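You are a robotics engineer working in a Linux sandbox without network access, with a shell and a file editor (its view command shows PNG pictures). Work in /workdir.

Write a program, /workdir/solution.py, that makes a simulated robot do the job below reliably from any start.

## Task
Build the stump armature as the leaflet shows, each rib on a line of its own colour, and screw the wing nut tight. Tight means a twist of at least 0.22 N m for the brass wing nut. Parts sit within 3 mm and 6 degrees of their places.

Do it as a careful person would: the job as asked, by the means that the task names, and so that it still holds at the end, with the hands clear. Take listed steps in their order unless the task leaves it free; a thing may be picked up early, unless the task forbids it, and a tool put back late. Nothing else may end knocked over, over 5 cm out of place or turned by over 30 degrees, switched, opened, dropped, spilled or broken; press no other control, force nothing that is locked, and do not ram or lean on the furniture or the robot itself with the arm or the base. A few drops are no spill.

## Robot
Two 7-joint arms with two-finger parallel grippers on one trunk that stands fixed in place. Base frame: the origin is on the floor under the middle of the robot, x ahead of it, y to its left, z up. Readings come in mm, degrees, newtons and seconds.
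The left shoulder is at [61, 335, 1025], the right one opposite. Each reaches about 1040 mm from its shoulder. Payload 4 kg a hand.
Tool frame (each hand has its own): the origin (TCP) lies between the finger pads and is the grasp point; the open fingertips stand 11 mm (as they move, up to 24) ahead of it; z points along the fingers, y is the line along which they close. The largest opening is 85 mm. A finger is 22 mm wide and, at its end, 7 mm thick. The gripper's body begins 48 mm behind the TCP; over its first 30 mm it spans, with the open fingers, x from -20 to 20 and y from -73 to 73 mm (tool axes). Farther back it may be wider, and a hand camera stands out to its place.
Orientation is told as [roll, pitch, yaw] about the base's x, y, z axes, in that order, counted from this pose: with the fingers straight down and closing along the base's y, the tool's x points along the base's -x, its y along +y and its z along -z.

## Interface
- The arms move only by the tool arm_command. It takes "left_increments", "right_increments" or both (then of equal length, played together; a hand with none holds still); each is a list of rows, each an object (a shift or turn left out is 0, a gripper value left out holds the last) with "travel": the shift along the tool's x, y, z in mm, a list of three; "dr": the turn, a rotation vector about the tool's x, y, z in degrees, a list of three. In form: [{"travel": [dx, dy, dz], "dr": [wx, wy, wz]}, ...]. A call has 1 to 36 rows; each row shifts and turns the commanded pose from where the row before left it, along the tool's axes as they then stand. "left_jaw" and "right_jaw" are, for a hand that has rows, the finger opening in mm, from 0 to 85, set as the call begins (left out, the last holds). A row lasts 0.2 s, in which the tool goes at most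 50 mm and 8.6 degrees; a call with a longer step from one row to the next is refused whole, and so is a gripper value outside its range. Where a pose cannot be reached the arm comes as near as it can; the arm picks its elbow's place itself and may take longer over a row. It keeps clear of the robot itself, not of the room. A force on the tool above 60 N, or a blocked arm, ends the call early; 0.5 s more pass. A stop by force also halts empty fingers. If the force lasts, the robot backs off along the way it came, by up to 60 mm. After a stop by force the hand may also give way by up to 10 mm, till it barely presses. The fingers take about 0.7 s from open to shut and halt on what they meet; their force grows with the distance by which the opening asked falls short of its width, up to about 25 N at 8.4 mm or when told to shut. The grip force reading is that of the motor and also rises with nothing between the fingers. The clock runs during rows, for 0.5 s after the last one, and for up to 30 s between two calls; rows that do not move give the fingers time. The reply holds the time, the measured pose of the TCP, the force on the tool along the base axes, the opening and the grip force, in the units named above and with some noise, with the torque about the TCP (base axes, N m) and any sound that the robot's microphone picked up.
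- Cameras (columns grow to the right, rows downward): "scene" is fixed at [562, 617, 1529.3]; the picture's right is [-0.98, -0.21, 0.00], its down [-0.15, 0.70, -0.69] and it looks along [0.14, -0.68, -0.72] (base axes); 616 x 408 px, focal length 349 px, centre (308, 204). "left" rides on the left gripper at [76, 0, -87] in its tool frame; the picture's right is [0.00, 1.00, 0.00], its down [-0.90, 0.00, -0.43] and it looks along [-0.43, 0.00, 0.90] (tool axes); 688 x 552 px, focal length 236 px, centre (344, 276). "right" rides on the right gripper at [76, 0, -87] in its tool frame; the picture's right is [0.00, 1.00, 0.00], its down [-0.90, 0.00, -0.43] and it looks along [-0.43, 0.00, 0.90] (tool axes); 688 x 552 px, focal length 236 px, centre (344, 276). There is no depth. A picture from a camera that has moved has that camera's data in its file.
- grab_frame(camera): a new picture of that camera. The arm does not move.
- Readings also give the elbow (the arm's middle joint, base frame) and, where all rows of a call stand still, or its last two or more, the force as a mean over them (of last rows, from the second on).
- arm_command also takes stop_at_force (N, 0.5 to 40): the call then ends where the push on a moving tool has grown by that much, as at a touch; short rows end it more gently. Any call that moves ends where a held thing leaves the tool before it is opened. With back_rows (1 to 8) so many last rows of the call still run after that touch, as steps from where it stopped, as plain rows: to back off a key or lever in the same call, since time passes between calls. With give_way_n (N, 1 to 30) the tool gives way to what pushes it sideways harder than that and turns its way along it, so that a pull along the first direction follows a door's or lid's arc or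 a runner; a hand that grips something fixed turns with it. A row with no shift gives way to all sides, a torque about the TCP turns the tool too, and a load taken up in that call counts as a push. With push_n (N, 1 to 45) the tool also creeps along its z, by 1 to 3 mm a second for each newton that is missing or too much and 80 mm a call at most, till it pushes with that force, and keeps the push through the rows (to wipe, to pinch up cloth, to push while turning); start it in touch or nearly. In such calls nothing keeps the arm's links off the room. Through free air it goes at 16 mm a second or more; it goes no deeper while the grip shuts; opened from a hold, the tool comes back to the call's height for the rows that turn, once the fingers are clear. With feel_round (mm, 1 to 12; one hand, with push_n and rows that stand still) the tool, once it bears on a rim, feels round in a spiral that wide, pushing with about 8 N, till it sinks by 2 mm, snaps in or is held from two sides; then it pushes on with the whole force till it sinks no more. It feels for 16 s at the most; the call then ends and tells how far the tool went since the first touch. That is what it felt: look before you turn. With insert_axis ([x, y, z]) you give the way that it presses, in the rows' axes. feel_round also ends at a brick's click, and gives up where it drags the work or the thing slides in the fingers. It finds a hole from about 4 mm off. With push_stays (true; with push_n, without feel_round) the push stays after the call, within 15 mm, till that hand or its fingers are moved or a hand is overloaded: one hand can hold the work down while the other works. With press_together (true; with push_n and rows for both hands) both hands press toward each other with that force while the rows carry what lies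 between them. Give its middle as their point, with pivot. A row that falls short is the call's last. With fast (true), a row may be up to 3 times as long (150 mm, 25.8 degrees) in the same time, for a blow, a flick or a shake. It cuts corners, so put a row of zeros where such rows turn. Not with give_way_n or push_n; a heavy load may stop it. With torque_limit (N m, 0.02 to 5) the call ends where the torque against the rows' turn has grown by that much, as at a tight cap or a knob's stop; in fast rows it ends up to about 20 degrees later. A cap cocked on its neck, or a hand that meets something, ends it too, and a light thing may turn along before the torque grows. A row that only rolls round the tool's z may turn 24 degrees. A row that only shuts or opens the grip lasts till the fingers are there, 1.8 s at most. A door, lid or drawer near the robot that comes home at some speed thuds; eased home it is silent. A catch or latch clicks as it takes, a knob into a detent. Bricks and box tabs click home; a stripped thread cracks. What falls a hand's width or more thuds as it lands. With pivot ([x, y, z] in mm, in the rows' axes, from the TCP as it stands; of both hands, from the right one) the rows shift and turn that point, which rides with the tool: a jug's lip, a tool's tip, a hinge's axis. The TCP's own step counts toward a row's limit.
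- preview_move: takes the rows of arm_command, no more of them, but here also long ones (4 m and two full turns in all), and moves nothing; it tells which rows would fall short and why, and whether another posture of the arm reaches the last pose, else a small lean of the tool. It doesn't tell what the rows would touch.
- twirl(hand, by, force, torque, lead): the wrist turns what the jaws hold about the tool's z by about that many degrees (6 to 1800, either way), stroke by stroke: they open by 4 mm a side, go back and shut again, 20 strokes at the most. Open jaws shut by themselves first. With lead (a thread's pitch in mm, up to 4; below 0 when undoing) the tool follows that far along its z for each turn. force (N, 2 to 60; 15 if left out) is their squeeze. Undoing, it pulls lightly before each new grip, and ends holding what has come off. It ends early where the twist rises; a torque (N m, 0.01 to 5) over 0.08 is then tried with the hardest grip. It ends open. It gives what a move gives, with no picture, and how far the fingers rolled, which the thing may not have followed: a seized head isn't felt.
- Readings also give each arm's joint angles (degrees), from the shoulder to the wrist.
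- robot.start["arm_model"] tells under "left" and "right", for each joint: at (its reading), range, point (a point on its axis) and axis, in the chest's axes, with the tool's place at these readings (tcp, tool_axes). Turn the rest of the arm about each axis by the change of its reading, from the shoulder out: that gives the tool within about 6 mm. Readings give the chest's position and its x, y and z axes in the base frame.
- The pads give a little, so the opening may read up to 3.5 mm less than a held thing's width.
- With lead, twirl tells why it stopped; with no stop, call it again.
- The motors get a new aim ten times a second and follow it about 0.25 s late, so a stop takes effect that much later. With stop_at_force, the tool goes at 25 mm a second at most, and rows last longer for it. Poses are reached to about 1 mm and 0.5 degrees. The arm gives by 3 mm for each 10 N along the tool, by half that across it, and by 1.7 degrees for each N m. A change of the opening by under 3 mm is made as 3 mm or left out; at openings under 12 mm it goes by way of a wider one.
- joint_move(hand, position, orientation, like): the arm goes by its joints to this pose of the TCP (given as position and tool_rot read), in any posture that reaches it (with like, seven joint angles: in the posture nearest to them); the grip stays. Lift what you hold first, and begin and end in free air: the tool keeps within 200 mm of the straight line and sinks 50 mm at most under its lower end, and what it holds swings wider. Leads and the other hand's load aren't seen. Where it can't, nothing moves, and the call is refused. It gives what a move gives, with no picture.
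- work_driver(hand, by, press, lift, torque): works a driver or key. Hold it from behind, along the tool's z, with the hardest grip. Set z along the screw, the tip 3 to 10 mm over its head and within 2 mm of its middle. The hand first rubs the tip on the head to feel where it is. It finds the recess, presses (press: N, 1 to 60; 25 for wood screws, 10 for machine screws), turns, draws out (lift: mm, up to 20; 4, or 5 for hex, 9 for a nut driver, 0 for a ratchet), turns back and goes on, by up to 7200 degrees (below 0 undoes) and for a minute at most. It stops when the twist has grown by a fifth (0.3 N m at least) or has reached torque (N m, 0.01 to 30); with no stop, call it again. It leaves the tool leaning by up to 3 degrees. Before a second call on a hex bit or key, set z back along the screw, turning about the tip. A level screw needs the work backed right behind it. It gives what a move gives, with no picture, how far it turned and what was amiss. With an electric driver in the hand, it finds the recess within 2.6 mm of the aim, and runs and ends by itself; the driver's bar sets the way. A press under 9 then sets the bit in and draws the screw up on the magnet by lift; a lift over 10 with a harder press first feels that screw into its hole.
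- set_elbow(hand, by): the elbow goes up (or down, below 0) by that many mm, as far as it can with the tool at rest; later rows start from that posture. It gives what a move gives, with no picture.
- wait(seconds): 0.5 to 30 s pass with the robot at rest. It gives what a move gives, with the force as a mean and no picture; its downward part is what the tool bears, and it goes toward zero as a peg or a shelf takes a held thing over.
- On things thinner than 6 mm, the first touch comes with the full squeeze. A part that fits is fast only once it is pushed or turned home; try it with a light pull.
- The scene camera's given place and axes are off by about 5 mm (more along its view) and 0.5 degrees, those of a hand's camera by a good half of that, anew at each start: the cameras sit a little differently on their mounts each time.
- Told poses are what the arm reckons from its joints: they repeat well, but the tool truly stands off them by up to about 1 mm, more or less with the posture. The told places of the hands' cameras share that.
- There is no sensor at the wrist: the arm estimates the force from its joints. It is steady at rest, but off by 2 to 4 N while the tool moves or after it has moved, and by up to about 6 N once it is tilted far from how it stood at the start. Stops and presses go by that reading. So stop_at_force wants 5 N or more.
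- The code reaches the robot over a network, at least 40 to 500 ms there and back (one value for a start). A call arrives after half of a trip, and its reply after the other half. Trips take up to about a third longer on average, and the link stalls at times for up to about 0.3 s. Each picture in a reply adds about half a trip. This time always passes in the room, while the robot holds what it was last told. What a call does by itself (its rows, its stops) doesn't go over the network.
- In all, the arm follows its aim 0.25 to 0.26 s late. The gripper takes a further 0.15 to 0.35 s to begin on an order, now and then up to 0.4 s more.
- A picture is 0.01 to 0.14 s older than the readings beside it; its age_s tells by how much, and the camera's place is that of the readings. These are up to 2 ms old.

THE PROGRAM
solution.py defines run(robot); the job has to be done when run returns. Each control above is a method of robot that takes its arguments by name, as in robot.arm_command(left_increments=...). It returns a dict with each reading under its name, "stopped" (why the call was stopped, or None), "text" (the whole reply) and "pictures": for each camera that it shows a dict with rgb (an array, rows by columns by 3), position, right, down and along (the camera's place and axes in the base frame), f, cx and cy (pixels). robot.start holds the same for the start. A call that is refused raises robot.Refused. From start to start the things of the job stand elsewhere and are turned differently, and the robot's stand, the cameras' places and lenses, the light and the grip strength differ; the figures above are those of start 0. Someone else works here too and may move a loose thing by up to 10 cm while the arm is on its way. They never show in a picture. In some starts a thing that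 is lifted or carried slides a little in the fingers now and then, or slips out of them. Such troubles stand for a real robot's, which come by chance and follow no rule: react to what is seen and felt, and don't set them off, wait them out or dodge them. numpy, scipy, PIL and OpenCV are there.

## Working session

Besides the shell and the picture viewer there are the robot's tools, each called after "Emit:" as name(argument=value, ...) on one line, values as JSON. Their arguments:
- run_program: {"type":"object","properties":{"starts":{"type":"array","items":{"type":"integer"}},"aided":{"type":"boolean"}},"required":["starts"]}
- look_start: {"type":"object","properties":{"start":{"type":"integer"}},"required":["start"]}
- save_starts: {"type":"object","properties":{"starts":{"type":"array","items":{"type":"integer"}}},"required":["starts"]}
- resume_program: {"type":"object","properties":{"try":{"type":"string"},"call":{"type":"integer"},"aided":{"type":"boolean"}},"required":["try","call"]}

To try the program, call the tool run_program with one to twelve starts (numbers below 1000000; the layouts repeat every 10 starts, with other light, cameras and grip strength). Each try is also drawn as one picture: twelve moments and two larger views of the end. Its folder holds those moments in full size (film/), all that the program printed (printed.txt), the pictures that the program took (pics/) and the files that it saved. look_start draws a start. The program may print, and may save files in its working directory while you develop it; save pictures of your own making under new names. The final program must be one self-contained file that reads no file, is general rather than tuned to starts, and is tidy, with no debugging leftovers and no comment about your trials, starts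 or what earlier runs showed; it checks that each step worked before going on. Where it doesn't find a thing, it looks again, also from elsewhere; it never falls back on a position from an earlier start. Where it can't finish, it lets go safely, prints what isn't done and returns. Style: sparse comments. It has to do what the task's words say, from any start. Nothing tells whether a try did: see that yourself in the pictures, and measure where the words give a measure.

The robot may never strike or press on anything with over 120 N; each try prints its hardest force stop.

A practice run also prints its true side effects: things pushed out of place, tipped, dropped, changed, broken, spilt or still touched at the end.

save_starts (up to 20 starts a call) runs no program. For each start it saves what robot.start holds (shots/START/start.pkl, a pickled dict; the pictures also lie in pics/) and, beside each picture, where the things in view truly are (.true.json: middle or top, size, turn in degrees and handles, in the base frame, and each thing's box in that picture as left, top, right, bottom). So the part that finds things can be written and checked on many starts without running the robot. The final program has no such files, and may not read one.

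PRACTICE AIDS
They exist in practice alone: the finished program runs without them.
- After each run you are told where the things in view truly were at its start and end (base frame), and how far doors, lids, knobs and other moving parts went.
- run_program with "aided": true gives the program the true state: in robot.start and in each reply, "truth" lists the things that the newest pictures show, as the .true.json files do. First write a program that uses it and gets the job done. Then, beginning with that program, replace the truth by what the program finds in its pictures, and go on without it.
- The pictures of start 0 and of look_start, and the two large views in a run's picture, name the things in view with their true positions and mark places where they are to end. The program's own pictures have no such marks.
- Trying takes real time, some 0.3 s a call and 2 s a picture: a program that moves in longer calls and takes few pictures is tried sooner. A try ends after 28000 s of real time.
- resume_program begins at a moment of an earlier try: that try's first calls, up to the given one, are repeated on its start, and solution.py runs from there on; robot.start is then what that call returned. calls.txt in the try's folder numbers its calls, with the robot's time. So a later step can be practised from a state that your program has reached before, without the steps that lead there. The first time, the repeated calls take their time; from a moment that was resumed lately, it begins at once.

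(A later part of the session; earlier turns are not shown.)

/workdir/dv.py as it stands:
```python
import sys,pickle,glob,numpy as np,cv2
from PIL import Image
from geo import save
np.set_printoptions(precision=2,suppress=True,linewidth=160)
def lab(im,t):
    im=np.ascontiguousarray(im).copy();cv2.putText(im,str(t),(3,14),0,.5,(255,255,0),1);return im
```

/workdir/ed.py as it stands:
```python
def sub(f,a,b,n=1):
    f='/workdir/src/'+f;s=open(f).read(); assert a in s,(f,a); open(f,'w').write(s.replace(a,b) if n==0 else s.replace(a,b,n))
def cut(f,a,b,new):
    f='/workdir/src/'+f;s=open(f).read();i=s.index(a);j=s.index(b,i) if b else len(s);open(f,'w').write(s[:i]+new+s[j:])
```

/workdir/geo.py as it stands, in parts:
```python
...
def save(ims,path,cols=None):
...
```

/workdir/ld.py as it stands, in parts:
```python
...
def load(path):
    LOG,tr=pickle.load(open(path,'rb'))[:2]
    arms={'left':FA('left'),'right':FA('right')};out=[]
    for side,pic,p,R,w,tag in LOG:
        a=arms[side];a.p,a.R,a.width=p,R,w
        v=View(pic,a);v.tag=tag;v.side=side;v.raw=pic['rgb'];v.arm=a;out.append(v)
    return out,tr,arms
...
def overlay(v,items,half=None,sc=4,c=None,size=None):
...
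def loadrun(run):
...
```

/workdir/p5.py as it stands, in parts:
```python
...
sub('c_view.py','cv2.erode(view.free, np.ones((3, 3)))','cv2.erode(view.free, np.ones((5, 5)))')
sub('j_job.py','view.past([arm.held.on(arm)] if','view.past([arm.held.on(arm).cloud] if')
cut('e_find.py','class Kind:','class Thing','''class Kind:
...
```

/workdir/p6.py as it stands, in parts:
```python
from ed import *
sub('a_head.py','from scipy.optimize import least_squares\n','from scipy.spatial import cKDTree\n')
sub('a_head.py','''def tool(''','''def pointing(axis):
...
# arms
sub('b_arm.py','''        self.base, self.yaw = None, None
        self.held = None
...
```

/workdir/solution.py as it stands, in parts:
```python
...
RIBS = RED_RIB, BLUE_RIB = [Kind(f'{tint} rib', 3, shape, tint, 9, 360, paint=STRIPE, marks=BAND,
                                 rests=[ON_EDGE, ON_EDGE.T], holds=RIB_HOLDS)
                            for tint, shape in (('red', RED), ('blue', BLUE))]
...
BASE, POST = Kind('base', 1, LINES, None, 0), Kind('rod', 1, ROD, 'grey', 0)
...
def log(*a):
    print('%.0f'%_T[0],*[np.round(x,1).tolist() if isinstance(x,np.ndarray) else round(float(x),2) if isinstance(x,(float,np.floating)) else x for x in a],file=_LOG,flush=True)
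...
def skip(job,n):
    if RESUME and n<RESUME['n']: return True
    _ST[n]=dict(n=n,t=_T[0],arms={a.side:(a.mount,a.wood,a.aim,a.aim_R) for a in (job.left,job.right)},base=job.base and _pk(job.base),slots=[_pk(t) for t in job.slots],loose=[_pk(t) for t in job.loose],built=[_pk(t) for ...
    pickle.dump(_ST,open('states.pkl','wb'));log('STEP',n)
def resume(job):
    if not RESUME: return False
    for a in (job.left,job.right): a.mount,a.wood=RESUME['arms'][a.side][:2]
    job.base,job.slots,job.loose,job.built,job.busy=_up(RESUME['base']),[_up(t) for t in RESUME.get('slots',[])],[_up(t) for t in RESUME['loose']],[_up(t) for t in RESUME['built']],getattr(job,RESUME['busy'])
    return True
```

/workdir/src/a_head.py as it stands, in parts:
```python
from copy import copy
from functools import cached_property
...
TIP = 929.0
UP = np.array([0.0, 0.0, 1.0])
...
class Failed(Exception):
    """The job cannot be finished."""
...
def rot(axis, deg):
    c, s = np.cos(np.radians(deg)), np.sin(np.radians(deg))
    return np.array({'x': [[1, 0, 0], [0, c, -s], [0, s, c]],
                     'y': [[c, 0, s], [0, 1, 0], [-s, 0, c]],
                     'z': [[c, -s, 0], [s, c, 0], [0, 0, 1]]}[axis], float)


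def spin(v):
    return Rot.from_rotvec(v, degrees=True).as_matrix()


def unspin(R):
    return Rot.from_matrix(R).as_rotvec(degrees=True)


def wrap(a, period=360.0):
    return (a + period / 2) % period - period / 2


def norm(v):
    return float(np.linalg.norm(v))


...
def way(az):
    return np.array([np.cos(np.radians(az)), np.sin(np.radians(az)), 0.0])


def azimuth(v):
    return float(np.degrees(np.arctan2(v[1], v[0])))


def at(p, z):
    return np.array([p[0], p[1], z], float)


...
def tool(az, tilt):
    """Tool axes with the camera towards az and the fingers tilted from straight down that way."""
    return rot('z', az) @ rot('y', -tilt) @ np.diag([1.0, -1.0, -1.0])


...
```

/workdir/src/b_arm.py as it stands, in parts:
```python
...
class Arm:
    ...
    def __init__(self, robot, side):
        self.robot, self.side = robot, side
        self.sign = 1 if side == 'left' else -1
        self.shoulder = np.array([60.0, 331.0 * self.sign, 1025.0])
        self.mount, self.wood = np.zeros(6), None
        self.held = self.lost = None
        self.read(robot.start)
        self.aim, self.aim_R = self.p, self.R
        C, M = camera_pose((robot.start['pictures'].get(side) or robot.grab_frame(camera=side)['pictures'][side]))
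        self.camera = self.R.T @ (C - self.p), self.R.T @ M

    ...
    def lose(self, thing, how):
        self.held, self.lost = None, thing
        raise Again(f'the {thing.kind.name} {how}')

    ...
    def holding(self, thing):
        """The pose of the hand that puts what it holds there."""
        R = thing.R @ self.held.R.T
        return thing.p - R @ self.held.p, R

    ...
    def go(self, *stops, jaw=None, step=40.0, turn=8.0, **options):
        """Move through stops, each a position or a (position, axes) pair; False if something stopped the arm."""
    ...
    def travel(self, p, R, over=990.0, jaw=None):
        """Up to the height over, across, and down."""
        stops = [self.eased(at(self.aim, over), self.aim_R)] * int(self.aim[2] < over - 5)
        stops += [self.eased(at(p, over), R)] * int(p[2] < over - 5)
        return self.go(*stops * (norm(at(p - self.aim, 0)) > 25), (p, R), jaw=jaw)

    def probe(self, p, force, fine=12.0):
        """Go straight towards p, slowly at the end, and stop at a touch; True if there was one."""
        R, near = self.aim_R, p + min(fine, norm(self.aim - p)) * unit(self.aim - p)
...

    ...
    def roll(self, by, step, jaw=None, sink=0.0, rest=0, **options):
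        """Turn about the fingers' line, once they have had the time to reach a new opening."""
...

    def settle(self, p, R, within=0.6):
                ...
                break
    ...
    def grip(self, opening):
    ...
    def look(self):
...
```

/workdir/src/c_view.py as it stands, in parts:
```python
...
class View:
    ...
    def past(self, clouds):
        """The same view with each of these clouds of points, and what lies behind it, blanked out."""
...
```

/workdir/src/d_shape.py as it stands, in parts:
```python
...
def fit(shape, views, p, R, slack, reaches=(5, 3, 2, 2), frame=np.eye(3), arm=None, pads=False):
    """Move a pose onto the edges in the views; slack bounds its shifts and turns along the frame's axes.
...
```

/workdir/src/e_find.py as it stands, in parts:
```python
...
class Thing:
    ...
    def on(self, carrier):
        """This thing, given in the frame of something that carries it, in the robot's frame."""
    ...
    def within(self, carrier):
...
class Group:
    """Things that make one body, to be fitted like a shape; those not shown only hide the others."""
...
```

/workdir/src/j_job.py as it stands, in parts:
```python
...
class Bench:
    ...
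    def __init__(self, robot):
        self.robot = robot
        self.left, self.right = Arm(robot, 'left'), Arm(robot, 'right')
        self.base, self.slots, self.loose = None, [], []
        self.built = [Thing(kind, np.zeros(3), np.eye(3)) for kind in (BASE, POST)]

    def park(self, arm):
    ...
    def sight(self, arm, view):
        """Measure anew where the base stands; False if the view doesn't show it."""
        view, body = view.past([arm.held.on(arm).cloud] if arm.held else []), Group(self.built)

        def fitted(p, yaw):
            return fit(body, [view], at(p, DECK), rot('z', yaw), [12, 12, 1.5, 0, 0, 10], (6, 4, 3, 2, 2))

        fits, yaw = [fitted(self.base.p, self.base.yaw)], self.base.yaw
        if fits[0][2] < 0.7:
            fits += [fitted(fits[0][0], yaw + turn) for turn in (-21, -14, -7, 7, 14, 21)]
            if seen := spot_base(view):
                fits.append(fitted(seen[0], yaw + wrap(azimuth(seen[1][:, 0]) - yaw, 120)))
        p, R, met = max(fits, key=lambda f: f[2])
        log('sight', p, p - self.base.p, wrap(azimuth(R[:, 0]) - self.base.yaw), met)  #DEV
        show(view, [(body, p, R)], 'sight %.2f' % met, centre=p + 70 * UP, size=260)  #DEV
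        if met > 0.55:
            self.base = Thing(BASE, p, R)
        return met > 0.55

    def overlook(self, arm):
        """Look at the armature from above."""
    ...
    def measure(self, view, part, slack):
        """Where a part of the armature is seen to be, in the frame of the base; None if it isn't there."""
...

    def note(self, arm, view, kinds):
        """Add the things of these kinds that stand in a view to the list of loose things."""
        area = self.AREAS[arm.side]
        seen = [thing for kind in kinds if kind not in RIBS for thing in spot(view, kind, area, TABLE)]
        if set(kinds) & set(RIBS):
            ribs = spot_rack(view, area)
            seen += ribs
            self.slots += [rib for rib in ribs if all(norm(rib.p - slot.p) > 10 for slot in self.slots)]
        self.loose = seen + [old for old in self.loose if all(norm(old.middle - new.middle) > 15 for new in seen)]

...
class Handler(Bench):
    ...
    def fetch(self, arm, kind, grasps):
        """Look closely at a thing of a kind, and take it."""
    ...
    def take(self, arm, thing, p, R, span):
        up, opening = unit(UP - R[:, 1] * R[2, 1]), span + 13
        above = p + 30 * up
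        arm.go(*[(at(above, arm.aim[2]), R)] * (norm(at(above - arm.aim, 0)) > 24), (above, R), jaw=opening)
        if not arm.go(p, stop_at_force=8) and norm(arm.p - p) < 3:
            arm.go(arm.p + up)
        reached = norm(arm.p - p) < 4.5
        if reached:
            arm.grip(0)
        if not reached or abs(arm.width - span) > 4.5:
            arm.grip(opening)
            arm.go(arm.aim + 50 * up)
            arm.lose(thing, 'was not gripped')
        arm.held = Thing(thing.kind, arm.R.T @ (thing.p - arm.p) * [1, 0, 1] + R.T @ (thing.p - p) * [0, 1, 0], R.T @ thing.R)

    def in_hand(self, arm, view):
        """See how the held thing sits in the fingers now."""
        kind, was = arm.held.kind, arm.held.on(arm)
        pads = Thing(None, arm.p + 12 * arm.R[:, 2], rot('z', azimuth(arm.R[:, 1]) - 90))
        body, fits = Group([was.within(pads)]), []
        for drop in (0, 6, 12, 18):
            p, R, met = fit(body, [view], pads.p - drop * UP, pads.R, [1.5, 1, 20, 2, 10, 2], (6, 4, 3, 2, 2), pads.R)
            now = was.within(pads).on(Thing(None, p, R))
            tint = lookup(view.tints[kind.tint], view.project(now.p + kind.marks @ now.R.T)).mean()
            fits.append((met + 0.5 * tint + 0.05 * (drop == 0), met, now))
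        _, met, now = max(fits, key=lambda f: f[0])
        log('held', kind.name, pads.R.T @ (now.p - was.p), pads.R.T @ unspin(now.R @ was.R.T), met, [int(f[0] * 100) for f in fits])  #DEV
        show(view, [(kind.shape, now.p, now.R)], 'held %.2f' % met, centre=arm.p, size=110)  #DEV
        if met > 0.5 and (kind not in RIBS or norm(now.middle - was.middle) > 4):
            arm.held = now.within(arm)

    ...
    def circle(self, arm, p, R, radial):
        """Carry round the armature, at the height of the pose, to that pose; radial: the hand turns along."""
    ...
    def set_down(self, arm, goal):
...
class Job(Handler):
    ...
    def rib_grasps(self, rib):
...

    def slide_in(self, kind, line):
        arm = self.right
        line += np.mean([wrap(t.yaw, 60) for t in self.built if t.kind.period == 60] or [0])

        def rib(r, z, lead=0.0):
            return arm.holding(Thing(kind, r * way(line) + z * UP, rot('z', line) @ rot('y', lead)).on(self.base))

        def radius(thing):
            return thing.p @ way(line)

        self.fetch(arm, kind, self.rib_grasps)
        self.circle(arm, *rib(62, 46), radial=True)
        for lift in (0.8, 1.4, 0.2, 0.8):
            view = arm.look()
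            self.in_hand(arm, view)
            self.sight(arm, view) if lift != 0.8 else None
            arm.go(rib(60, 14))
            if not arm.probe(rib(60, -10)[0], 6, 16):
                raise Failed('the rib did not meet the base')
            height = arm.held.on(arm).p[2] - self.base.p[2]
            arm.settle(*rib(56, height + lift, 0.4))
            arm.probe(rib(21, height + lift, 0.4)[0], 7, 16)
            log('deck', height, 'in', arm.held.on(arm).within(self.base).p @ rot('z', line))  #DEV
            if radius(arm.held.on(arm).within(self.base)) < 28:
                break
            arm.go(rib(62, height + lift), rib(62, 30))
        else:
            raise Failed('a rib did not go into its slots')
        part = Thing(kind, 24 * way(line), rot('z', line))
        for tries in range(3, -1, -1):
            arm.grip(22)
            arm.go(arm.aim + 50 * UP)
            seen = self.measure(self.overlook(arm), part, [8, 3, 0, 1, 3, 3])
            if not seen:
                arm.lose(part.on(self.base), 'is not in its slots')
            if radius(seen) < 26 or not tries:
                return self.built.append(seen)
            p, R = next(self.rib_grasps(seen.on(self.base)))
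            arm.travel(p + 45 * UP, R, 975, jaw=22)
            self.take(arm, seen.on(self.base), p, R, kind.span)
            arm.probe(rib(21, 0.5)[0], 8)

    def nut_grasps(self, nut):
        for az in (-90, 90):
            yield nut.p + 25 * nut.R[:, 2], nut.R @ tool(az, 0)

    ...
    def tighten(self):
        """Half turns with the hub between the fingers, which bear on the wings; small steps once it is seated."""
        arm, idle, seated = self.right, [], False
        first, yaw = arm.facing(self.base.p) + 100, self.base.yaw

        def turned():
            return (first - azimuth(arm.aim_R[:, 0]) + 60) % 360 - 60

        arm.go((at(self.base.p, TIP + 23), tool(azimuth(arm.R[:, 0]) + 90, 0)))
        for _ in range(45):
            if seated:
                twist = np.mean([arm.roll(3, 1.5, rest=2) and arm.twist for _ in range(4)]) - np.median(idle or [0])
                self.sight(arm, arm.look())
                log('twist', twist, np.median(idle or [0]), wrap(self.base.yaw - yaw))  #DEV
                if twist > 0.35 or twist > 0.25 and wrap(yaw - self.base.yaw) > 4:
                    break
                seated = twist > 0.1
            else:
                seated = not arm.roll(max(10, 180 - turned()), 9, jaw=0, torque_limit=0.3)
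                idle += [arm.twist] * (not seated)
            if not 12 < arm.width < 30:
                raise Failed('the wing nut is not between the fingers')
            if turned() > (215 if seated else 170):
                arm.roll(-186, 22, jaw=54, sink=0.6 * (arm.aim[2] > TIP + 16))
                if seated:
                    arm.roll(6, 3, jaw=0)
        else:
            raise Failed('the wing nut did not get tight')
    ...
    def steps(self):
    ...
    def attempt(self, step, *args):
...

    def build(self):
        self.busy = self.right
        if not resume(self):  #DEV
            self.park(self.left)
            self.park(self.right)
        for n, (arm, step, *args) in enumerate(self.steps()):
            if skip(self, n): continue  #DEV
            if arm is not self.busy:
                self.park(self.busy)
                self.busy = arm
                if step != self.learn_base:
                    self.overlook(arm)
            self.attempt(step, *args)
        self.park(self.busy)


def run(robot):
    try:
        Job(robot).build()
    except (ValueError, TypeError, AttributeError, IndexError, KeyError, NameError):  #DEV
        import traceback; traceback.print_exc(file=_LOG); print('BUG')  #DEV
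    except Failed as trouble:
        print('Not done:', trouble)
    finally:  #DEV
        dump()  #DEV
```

View /workdir/v/a.jpg

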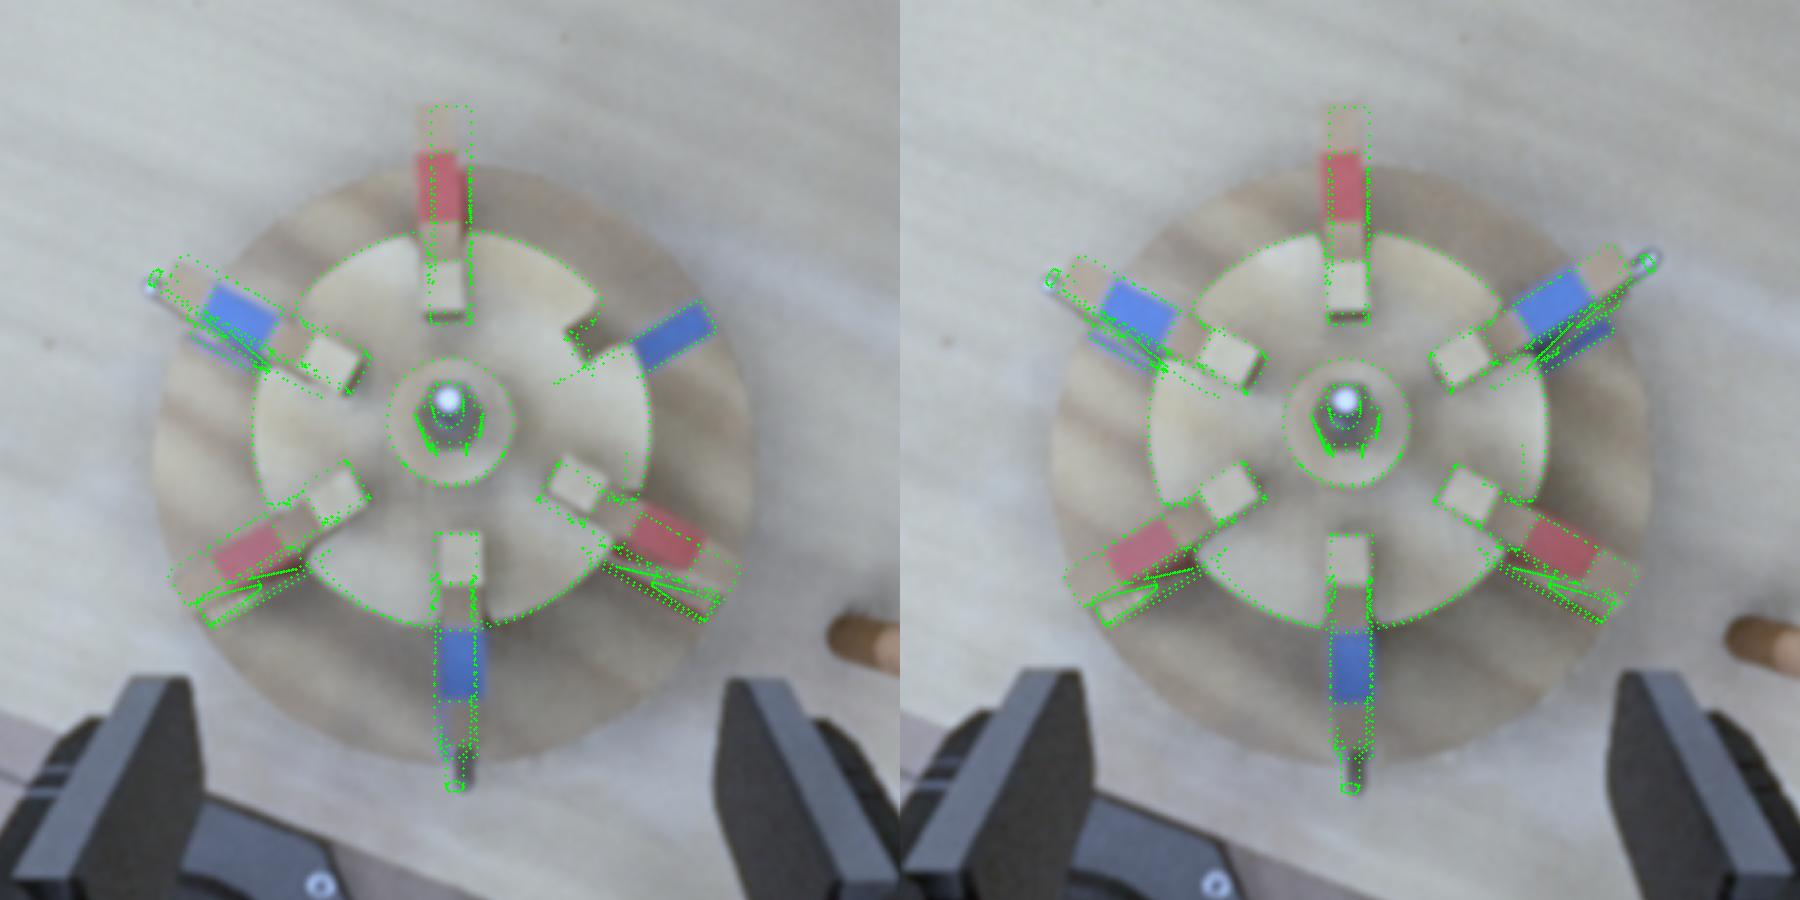

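```bash
cd /workdir; cat > t23.py <<'E'
from ld import *
import sys
K={k.name:k for k in [*globals().values()] if isinstance(k,Kind)}
up=lambda t:Thing(K[t[0]],t[1],t[2])
ims=[]
for run,T in (('019_start30',(673,-114,764)),('019_start33',(636,-103,764))):
  L=loadrun(run);S=pickle.load(open(glob.glob('runs/%s'%run)[0]+'/states.pkl','rb'))
  meta=pickle.load(open('runs/%s/views.pkl'%run,'rb'))
  for n in range(8,14):
    st=S[n];built=[up(t) for t in st['built']];base=up(S[max(n,9)]['base'])
    i=[i for i in range(len(L)) if st['t']<meta[i][6]<=S[n+1]['t'] and meta[i][3]<12][0];v=L[i]
    kind=RED_RIB if n<11 else BLUE_RIB
    Rg=tool(0,12);held=Thing(kind,-Rg.T@np.array([38,0,111.]),Rg.T).on(v)
    p,R,m=fit(Group([Thing(kind,np.zeros(3),np.eye(3))]),[v],held.p,held.R,[2,2,3,1,2,1],(4,3,2,2),held.R)
    d=held.R.T@(p-held.p);e=held.R.T@unspin(R@held.R.T)
    now=Thing(kind,p,R)
    q,Q,m2=fit(Group(built),[v.past([now.cloud])],base.p,base.R,[12,12,1.5,0,0,10],(6,4,3,2,2))
    y=held.R[:,1]
    print(n,i,'axis lat: used %.1f truth %.1f seen %.1f (yaw %.1f, met %.2f) | rib lat foot %.1f top %.1f rot'%((base.p-held.p)@y,(np.array(T)-held.p)@y,(q-held.p)@y,wrap(azimuth(Q[:,0])-base.yaw),m2,d[1],(p+R[:,2]*120-held.p)@y),np.round(e,1),'met %.2f'%m,'rad %.1f'%((q-np.array(T))@held.R[:,0]))
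    if n in (9,13): ims.append(overlay(v,[(Group(built),q,Q),(kind.shape,p,R)],c=base.p+70*UP+25*held.R[:,0],half=100,size=600))
from PIL import Image
Image.fromarray(np.hstack(ims[1:4])).save('v/a.jpg')
E
python3 t23.py
```

```text
8 34 axis lat: used -0.3 truth -2.6 seen -1.4 (yaw -0.1, met 1.00) | rib lat foot 0.3 top 0.2 rot [0.1 0.1 0.1] met 0.91 rad -1.3
9 37 axis lat: used 4.7 truth 7.6 seen 4.8 (yaw -0.2, met 1.00) | rib lat foot 0.2 top -0.0 rot [0.1 0.2 0.1] met 0.89 rad -0.6
10 40 axis lat: used 3.0 truth 2.3 seen 1.9 (yaw 0.3, met 1.00) | rib lat foot 0.4 top 0.1 rot [0.1 0.2 0.2] met 0.88 rad 2.7
11 43 axis lat: used 1.3 truth 1.7 seen -1.0 (yaw -0.3, met 0.75) | rib lat foot 0.2 top -0.0 rot [0.1 0.2 0.3] met 0.78 rad -0.7
12 46 axis lat: used -0.7 truth -3.2 seen -1.4 (yaw 0.2, met 0.80) | rib lat foot 0.3 top 0.2 rot [0.  0.2 0.1] met 0.79 rad 1.1
13 49 axis lat: used 2.0 truth 3.8 seen 1.2 (yaw -0.5, met 0.82) | rib lat foot 0.0 top -0.1 rot [0.1 0.1 0.2] met 0.82 rad 3.1
8 34 axis lat: used -0.1 truth -1.6 seen -0.7 (yaw -0.0, met 1.00) | rib lat foot 0.3 top 0.2 rot [0.  0.  0.1] met 0.82 rad -0.7
9 37 axis lat: used 1.4 truth 2.9 seen 2.0 (yaw -0.0, met 1.00) | rib lat foot 0.2 top 0.3 rot [-0.   0.3  0. ] met 0.67 rad -1.3
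10 40 axis lat: used 1.5 truth 1.8 seen 1.2 (yaw 0.5, met 0.99) | rib lat foot 0.3 top 0.3 rot [0.  0.5 0.1] met 0.87 rad 0.5
11 43 axis lat: used 1.6 truth 1.3 seen 1.2 (yaw -0.0, met 0.71) | rib lat foot -0.0 top 0.1 rot [-0.1 -0.1  0. ] met 0.69 rad -0.4
12 46 axis lat: used -0.2 truth -2.0 seen -2.1 (yaw 0.7, met 0.77) | rib lat foot 0.3 top 0.4 rot [-0.   0.2  0.1] met 0.63 rad 0.0
13 49 axis lat: used 1.3 truth 2.8 seen 4.2 (yaw -2.2, met 0.65) | rib lat foot -0.1 top -0.2 rot [ 0.1 -0.  -0. ] met 0.61 rad 1.1
```

View /workdir/v/a.jpg

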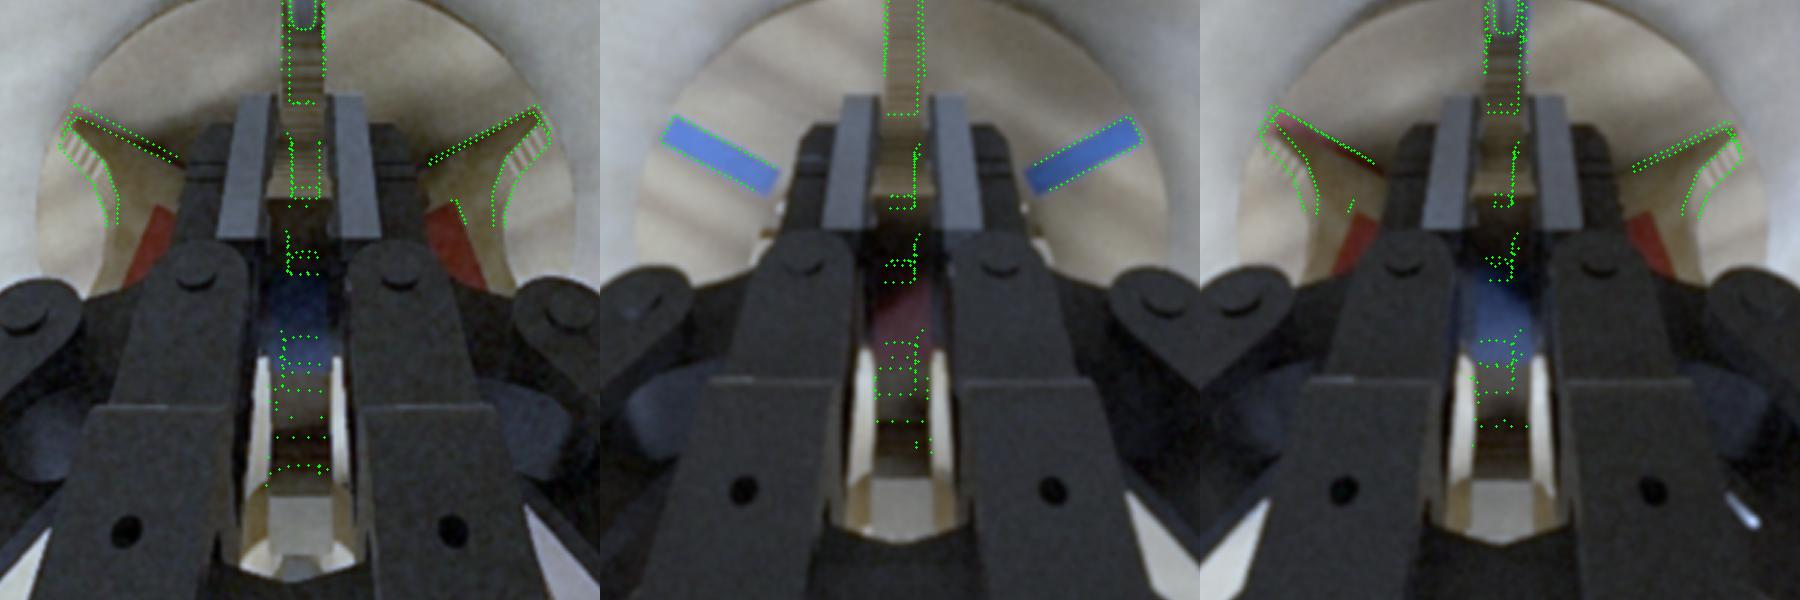

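```bash
cd /workdir; cat > t24.py <<'E'
from ld import *
import sys
for run in ('019_start30','019_start33'):
  L=loadrun(run);S=pickle.load(open(glob.glob('runs/%s'%run)[0]+'/states.pkl','rb'))
  meta=pickle.load(open('runs/%s/views.pkl'%run,'rb'))
  for n in range(8,14):
    st=S[n]
    i=[i for i in range(len(L)) if st['t']<meta[i][6]<=S[n+1]['t'] and meta[i][3]<12][0];v=L[i]
    kind=RED_RIB if n<11 else BLUE_RIB
    Rg=tool(0,12);was=Thing(kind,-Rg.T@np.array([38,0,111.]),Rg.T).on(v)
    pads=Thing(None,v.p+12*v.R[:,2],was.R);body=Group([was.within(pads)])
    o=[]
    for sl in ([1.5,1,20,2,10,2],[3,1,1,1,10,1],[3,1,3,1,10,1]):
      s=''
      for a in (-3,0,3):
        p,R,m=fit(body,[v],pads.p,pads.R@rot('y',a),sl,(6,4,3,2,2),pads.R)
        d=pads.R.T@(p-pads.p)
        s+=' %.1f'%((pads.R.T@unspin(R@pads.R.T))[1])+(' (%.1f %.1f)'%(d[0],d[2]) if a==0 else '')
      o.append(s)
    print(n,' |'.join(o))
E
python3 t24.py
```

```text
8  -0.8 -0.5 (-0.0 -1.6) 3.1 | -0.3 -0.2 (0.8 -0.1) 3.0 | -0.5 -0.2 (0.5 -0.6) 3.0
9  -0.4 -0.3 (-0.0 -1.3) 3.2 | -0.1 -0.0 (0.5 -0.1) 3.1 | -0.3 -0.2 (0.4 -0.8) 3.1
10  0.1 0.1 (0.1 -1.3) 3.5 | 0.4 0.4 (0.9 -0.1) 3.3 | 0.2 0.3 (0.5 -0.8) 3.4
11  -2.2 -1.8 (0.0 -0.9) 0.7 | -2.1 -1.6 (0.4 -0.1) 1.1 | -2.2 -1.7 (0.2 -0.4) 1.2
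12  -0.8 0.2 (-0.0 -1.8) 0.5 | 0.0 0.9 (0.4 0.0) 1.0 | -0.4 0.9 (0.5 0.1) 1.0
13  -0.8 0.9 (0.2 -0.6) 0.9 | -0.7 1.1 (0.5 -0.0) 1.3 | -0.8 1.1 (0.5 -0.1) 1.3
8  -0.3 2.1 (0.1 0.8) 3.5 | -0.1 2.0 (-0.3 0.1) 3.2 | -0.1 2.0 (-0.1 0.4) 3.3
9  1.1 2.4 (-0.0 -1.2) 4.1 | 1.2 2.3 (-0.2 0.0) 4.3 | 1.2 2.7 (0.4 -0.5) 4.2
10  0.5 0.6 (0.1 -1.4) 4.3 | 0.9 0.9 (0.9 -0.1) 3.9 | 0.8 0.8 (0.7 -0.5) 4.0
11  -1.5 -1.5 (-0.4 -1.1) 2.0 | -2.3 0.1 (-0.3 -0.0) 2.0 | -1.8 -1.5 (-0.5 -0.7) 2.1
12  1.3 1.5 (-0.1 -1.6) 1.6 | 1.5 1.6 (0.5 -0.0) 1.7 | 1.5 1.6 (0.4 -0.1) 1.7
13  -1.3 -0.9 (-0.0 -1.8) 2.0 | -1.3 -1.1 (0.1 -0.0) 1.7 | -1.2 -1.1 (0.0 -0.2) 1.8
```

```bash
cd /workdir; awk '/STEP 15/,/STEP 17/' runs/019_start30/log.txt | grep -v 'placed\|spot' | sed 's/ r play//; s/err \[[^]]*\] \[[^]]*\]//; s/(right hand): //' | cut -c1-170 | sed -n '12,200p' | awk '{$1=$1};1' | sed 's/\[-\?[0-9]*, -\?[0-9]*, -\?[0-9]*, -\?[0-9]*, -\?[0-9]*, -\?[0-9]*, \(-\?[0-9]*\)\]/J7 \1/; s/\[6[0-9.]*, -1[0-9.]*, //' | head -64
```

```text
543 [547.2, -373.8, 765.0] F [-1.3, -1.7, 1.2] T 0.15 w 39.7 J7 64
546 [674.3, -276.3, 974.6] F [0.2, -2.7, -0.4] T 0.09 w 39.7 J7 103
546 held wing nut [-0.6, -0.1, -1.4] [0.2, 1.5, -0.1] 0.87 [141, 136, 72, 70]
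546 sight 763.5] [0.6, 0.3, -0.4] -0.12 0.8
549 976.0] F [0.1, -2.8, 0.1] T -0.09 w 39.7 J7 92
549 held wing nut [-0.2, 0.1, 0.4] [0.1, -0.2, -0.1] 0.85 [139, 134, 71, 63]
551 960.6] F [-0.4, -2.8, 0.5] T 0.03 w 39.7 J7 91
552 960.6] F [-0.1, -2.8, 1.6] T 0.03 w 39.7 J7 91
553 960.6] F [-1.0, -2.7, 0.1] T 0.1 w 39.7 J7 91
555 942.1] F [-0.4, -0.6, 2.8] T -0.03 w 39.7 J7 91 {'stop_at_force': 5} stopped in row 7 the force on the tool changed by as
555 nut down [-0.4, -0.1, 161.1]
558 951.1] F [-3.0, -0.2, 0.2] T -0.13 w 39.7 J7 -78
560 961.1] F [-1.1, -2.9, 0.6] T 0.04 w 39.7 J7 -79 {'stop_at_force': 6} stopped in row 5 the force on the tool changed by as mu
562 950.3] F [-1.7, -2.8, 1.0] T -0.02 w 56.4 J7 -78
562 STEP 16
565 952.0] F [0.5, -2.6, 2.9] T -0.07 w 56.4 J7 7
570 951.6] F [-1.3, 0.5, 1.5] T 0.02 w 18.1 J7 -77 {'torque_limit': 0.3}
576 951.0] F [0.9, -2.1, 1.7] T -0.02 w 54.0 J7 91
582 951.0] F [-0.7, 0.7, 1.0] T -0.08 w 18.1 J7 -86 {'torque_limit': 0.3}
588 950.4] F [0.3, -1.4, 1.8] T 0.01 w 54.0 J7 91
598 950.4] F [-0.2, 0.6, 1.8] T -0.07 w 16.7 J7 -86 {'torque_limit': 0.3}
603 949.8] F [-0.2, -3.2, 2.0] T -0.14 w 54.0 J7 90
610 949.8] F [-0.1, -1.0, 1.0] T -0.05 w 16.7 J7 -2 {'torque_limit': 0.3} stopped in row 17 the torque grew by the amount asked
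612 948.9] F [0.1, -1.3, 0.8] T 0.07 w 16.7 J7 -5
613 948.9] F [-0.6, -1.8, -0.9] T 0.05 w 16.7 J7 -8
615 948.9] F [-0.5, -1.1, 1.9] T 0.24 w 16.7 J7 -10
616 948.9] F [-1.3, -2.9, 2.3] T 0.03 w 16.7 J7 -13
616 sight 764.7] [-0.5, -0.9, 1.2] -0.15 0.81
616 twist 0.17 -0.07 -0.15
619 948.9] F [0.1, -2.0, 1.8] T 0.06 w 16.7 J7 -16
620 948.9] F [-1.6, -2.9, 0.6] T -0.07 w 16.7 J7 -19
622 948.9] F [-2.3, -1.8, -0.7] T 0.1 w 16.7 J7 -22
624 948.9] F [-2.4, -1.3, 0.3] T -0.07 w 16.7 J7 -25
624 sight 764.7] [-0.4, -0.1, 0.0] 0.01 0.8
624 twist 0.08 -0.07 -0.15
629 948.9] F [-0.1, 2.6, 0.1] T 0.01 w 16.7 J7 -87 {'torque_limit': 0.3}
634 948.3] F [-0.3, -1.9, -0.3] T 0.08 w 54.0 J7 90
640 948.3] F [2.7, 0.7, 1.4] T 0.03 w 16.7 J7 -88 {'torque_limit': 0.3}
646 947.7] F [1.3, -1.9, 0.7] T -0.18 w 54.0 J7 90
652 947.7] F [1.4, 0.3, 3.3] T -0.02 w 16.5 J7 6 {'torque_limit': 0.3} stopped in row 15 the torque grew by the amount asked; t
654 947.1] F [0.3, -1.4, 1.2] T 0.02 w 16.5 J7 3
655 947.1] F [-0.7, -1.1, 1.5] T -0.11 w 16.5 J7 0
657 947.1] F [-0.6, -1.0, 1.7] T -0.14 w 16.5 J7 -2
658 947.1] F [0.6, -2.1, 0.4] T 0.17 w 16.5 J7 -5
658 sight 764.6] [0.2, 0.3, -0.2] -0.01 0.79
658 twist -0.03 0.01 -0.15
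663 947.1] F [-1.5, -2.5, 1.8] T -0.01 w 16.5 J7 -87 {'torque_limit': 0.3}
668 946.5] F [0.1, -2.1, 0.6] T -0.02 w 54.0 J7 90
674 946.5] F [-0.9, -2.0, 0.0] T -0.13 w 16.7 J7 -1 {'torque_limit': 0.3} stopped in row 16 the torque grew by the amount asked
676 945.9] F [0.5, -1.8, 0.3] T -0.05 w 16.7 J7 -3
677 945.9] F [-0.8, -3.2, 0.3] T 0.03 w 16.7 J7 -6
679 945.9] F [-1.3, -2.8, 1.4] T -0.04 w 16.7 J7 -9
680 945.9] F [-0.8, -2.4, 1.5] T 0.04 w 16.7 J7 -12
680 sight 764.7] [0.2, -0.1, 0.1] 0.01 0.8
680 twist -0.01 0.0 -0.15
684 945.9] F [0.3, -3.3, 1.6] T 0.07 w 16.5 J7 -87 {'torque_limit': 0.3}
690 945.3] F [-1.2, -1.8, 1.5] T -0.12 w 54.0 J7 90
693 945.3] F [0.2, -3.5, 1.9] T 0.14 w 16.7 J7 71 {'torque_limit': 0.3} stopped in row 7 the torque grew by the amount asked; t
694 944.9] F [-0.2, -0.9, 0.8] T -0.03 w 16.7 J7 68
696 944.9] F [-0.4, -0.8, 0.4] T 0.13 w 16.7 J7 65
697 944.9] F [0.4, -1.0, 1.7] T 0.23 w 16.7 J7 62
699 944.9] F [0.6, -2.3, 0.5] T -0.03 w 16.7 J7 60
699 sight 764.6] [0.4, 0.8, -0.1] 0.18 0.76
699 twist 0.07 0.01 0.04
```

```bash
cd /workdir
cat > p7.py <<'E'
from ed import *
sub('j_job.py',"[12, 12, 1.5, 0, 0, 10], (6, 4, 3, 2, 2))","[5, 5, 1, 0, 0, 1.5], (6, 4, 3, 2, 2))")
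sub('j_job.py',"for turn in (-21, -14, -7, 7, 14, 21)]","for turn in (-18, -12, -7, -3, 3, 7, 12, 18)]")
sub('j_job.py',"""    def note(self, arm, view, kinds):""","""    def square(self, view):
        \"\"\"Measure how far the parts on the rod are turned against the lines of the base.\"\"\"
        base, slack = self.base, [0.5, 0.5, 0, 0, 0, 4]
        lines, parts = (fit(Group(self.built, shown), [view], base.p, base.R, slack, (4, 3, 2, 2))[1]
                        for shown in ([0], range(2, len(self.built))))
        self.base = Thing(BASE, base.p, lines)
        self.built[2:] = [t.on(Thing(None, np.zeros(3), lines.T @ parts)) for t in self.built[2:]]
        log('square', wrap(self.base.yaw - base.yaw), self.skew)  #DEV

    @property
    def skew(self):
        return np.mean([wrap(t.yaw, 60) for t in self.built if t.kind.period == 60])

    def note(self, arm, view, kinds):""")
sub('j_job.py',"""            p, R, met = fit(body, [view], pads.p - drop * UP, pads.R, [1.5, 1, 20, 2, 10, 2], (6, 4, 3, 2, 2), pads.R)
""","""            p, R, met = fit(body, [view], pads.p - drop * UP, pads.R, slack, (6, 4, 3, 2, 2), pads.R)
""")
sub('j_job.py',"""        body, fits = Group([was.within(pads)]), []
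""","""        body, fits = Group([was.within(pads)]), []
        slack = [1, 1, 20, 0, 0, 0] if kind in RIBS else [1.5, 1, 20, 2, 10, 2]
""")
sub('j_job.py',"""        arm.held = Thing(thing.kind, arm.R.T @ (thing.p - arm.p) * [1, 0, 1] + R.T @ (thing.p - p) * [0, 1, 0], R.T @ thing.R)
""","""        offset = arm.R.T @ (thing.p - arm.p) * [1, 0, 1] + R.T @ (thing.p - p) * [0, 1, 0]
        arm.held, arm.taken = Thing(thing.kind, offset, R.T @ thing.R), thing
""")
sub('b_arm.py',"self.held = self.lost = None","self.held = self.taken = self.lost = None")
cut('j_job.py',"    def slide_in(self, kind, line):","    def nut_grasps(self, nut):",'''    def slide_in(self, kind, line):
        arm, slot = self.right, line + self.skew

        def rib(r, z):
            return Thing(kind, r * way(slot) + z * UP, rot('z', slot)).on(self.base)

        def push(z):
            """Slide the rib in, then rock the hand so that the foot gets home as well as the top."""
            arm.probe(arm.holding(rib(21, z))[0], 7, 16)
            now = arm.held.on(arm).within(self.base).p
            log('deck', z, 'in', now @ rot('z', slot))  #DEV
            if now @ way(slot) > 28:
                return False
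            pads, turn = arm.aim + 12 * arm.aim_R[:, 2], spin(4 * arm.held.on(arm).R[:, 1])
            arm.go((pads + turn @ (arm.aim - pads), turn @ arm.aim_R), turn=1.5)
            return True

        self.fetch(arm, kind, self.rib_grasps)
        self.circle(arm, *arm.holding(rib(62, 46)), radial=True)
        for lift in (0.6, 1.3, 0.1, 0.6):
            view = arm.look()
            self.in_hand(arm, view)
            self.sight(arm, view)
            arm.go(arm.holding(rib(60, 14)))
            if not arm.probe(arm.holding(rib(60, -10))[0], 6, 16):
                raise Failed('a rib did not meet the base')
            z = arm.held.on(arm).p[2] - self.base.p[2] + lift
            arm.settle(*arm.holding(rib(56, z)))
            if push(z):
                break
            arm.go(arm.holding(rib(62, z)), arm.holding(rib(62, 46)))
        else:
            raise Failed('a rib did not go into its slots')
        for tries in range(3, -1, -1):
            arm.grip(22)
            arm.go(arm.aim + 50 * UP)
            base, view = self.base, self.overlook(arm)
            self.square(view)
            part = Thing(kind, 24 * way(line + self.skew), rot('z', line + self.skew))
            if not (seen := self.measure(view, part, [8, 3, 0, 1, 3, 3])):
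                arm.lose(part.on(self.base), 'is not in its slots')
            if norm(seen.p) < 25.6 and abs(self.skew) < 1.6 or not tries:
                return self.built.append(part)
            self.base, thing = base, None
            self.base = base
            thing = rib(max(24, norm(seen.p) - 1), 0)
            p, R = next(self.rib_grasps(thing))
            arm.travel(p + 45 * UP, R, 975, jaw=22)
            self.take(arm, thing, p, R, kind.span)
            slot -= self.skew
            arm.go(arm.holding(rib(norm(thing.within(base).p), 0.3)))
            push(0.3)

'''.replace("            self.base, thing = base, None\n",""))
cut('j_job.py',"        arm, idle, seated = self.right, [], False","        first, yaw","        arm, idle, twists, seated = self.right, [], [0], False\n")
cut('j_job.py',"                twist = np.mean([arm.roll","            else:\n                seated = not arm.roll",'''                twists.append(np.mean([self.nudge(arm) for _ in range(4)]) - np.median(idle or [0]))
                self.sight(arm, arm.look())
                log('twist', twists[-1], np.median(idle or [0]), wrap(self.base.yaw - yaw))  #DEV
                if np.mean(twists[-2:]) > (0.25 if wrap(yaw - self.base.yaw) > 4 else 0.33):
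                    break
                seated = twists[-1] > 0.1
''')
sub('j_job.py',"""        arm.go((at(self.base.p, TIP + 23), tool(""","""        def nudged():
            arm.roll(3, 1.5, rest=2)
            return arm.twist

        arm.go((at(self.base.p, TIP + 23), tool(""")
sub('j_job.py',"self.nudge(arm)","nudged()")
cut('j_job.py',"    def build(self):","def run(robot):",'''    def build(self):
        resume(self) or [self.park(arm) for arm in (self.left, self.right)]  #DEV
        if False:  #DEV
         pass  #DEV
#FIN        self.park(self.left)
#FIN        self.park(self.right)
        for n, (arm, step, *args) in enumerate(self.steps()):  #DEV
#FIN        for arm, step, *args in self.steps():
            if skip(self, n): continue  #DEV
            if arm is not self.busy:
                self.park(self.busy)
                self.busy = arm
                if step != self.learn_base:
                    self.overlook(arm)
            self.attempt(step, *args)
        self.park(self.busy)

    def give_up(self, trouble):
        """Tell what is left to do, put back what the hand holds and get clear."""
        arm, kinds = self.busy, [*self.KINDS['left'], *self.KINDS['right']]
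        left = [f'{n} x {kind.name}' for kind in kinds if (n := kind.count - sum(t.kind is kind for t in self.built))]
        print(f'Stopped: {trouble}. Not built in: {", ".join(left) or "nothing"}.')
        with suppress(Again, self.robot.Refused):
            if arm.held:
                self.set_down(arm, arm.taken)
        with suppress(self.robot.Refused):
            arm.grip(min(85, arm.width + 20))
            self.park(arm)


'''.replace("        if False:  #DEV\n         pass  #DEV\n",""))
sub('j_job.py',"""    try:
        Job(robot).build()""","""    job = Job(robot)
    try:
        job.build()""")
sub('j_job.py',"""    except Failed as trouble:
        print('Not done:', trouble)""","""    except (Failed, robot.Refused) as trouble:
        import traceback; traceback.print_exc(file=_LOG)  #DEV
        job.give_up(trouble)""")
sub('j_job.py',"        self.base, self.slots, self.loose = None, [], []","        self.busy, self.base, self.slots, self.loose = self.right, None, [], []")
sub('a_head.py',"from copy import copy","from contextlib import suppress\nfrom copy import copy")
E
python3 p7.py; cat > mk.sh <<'E'
#!/bin/sh
cd /workdir
if [ "$1" = final ]; then cat src/[a-y]_*.py | grep -v '#DEV' | sed 's/^#FIN//' > solution.py; else cat src/[a-z]_*.py > solution.py; fi
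python3 -m py_compile solution.py && wc -l solution.py
E
./mk.sh; sed -n '/def slide_in/,/def nut_grasps/p' src/j_job.py | tail -26; python3 -m pyflakes solution.py 2>&1 | head
```

```text
1563 solution.py
            arm.settle(*arm.holding(rib(56, z)))
            if push(z):
                break
            arm.go(arm.holding(rib(62, z)), arm.holding(rib(62, 46)))
        else:
            raise Failed('a rib did not go into its slots')
        for tries in range(3, -1, -1):
            arm.grip(22)
            arm.go(arm.aim + 50 * UP)
            base, view = self.base, self.overlook(arm)
            self.square(view)
            part = Thing(kind, 24 * way(line + self.skew), rot('z', line + self.skew))
            if not (seen := self.measure(view, part, [8, 3, 0, 1, 3, 3])):
                arm.lose(part.on(self.base), 'is not in its slots')
            if norm(seen.p) < 25.6 and abs(self.skew) < 1.6 or not tries:
                return self.built.append(part)
            self.base = base
            thing = rib(max(24, norm(seen.p) - 1), 0)
            p, R = next(self.rib_grasps(thing))
            arm.travel(p + 45 * UP, R, 975, jaw=22)
            self.take(arm, thing, p, R, kind.span)
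            slot -= self.skew
            arm.go(arm.holding(rib(norm(thing.within(base).p), 0.3)))
            push(0.3)

    def nut_grasps(self, nut):
python3.13: No module named pyflakes
```

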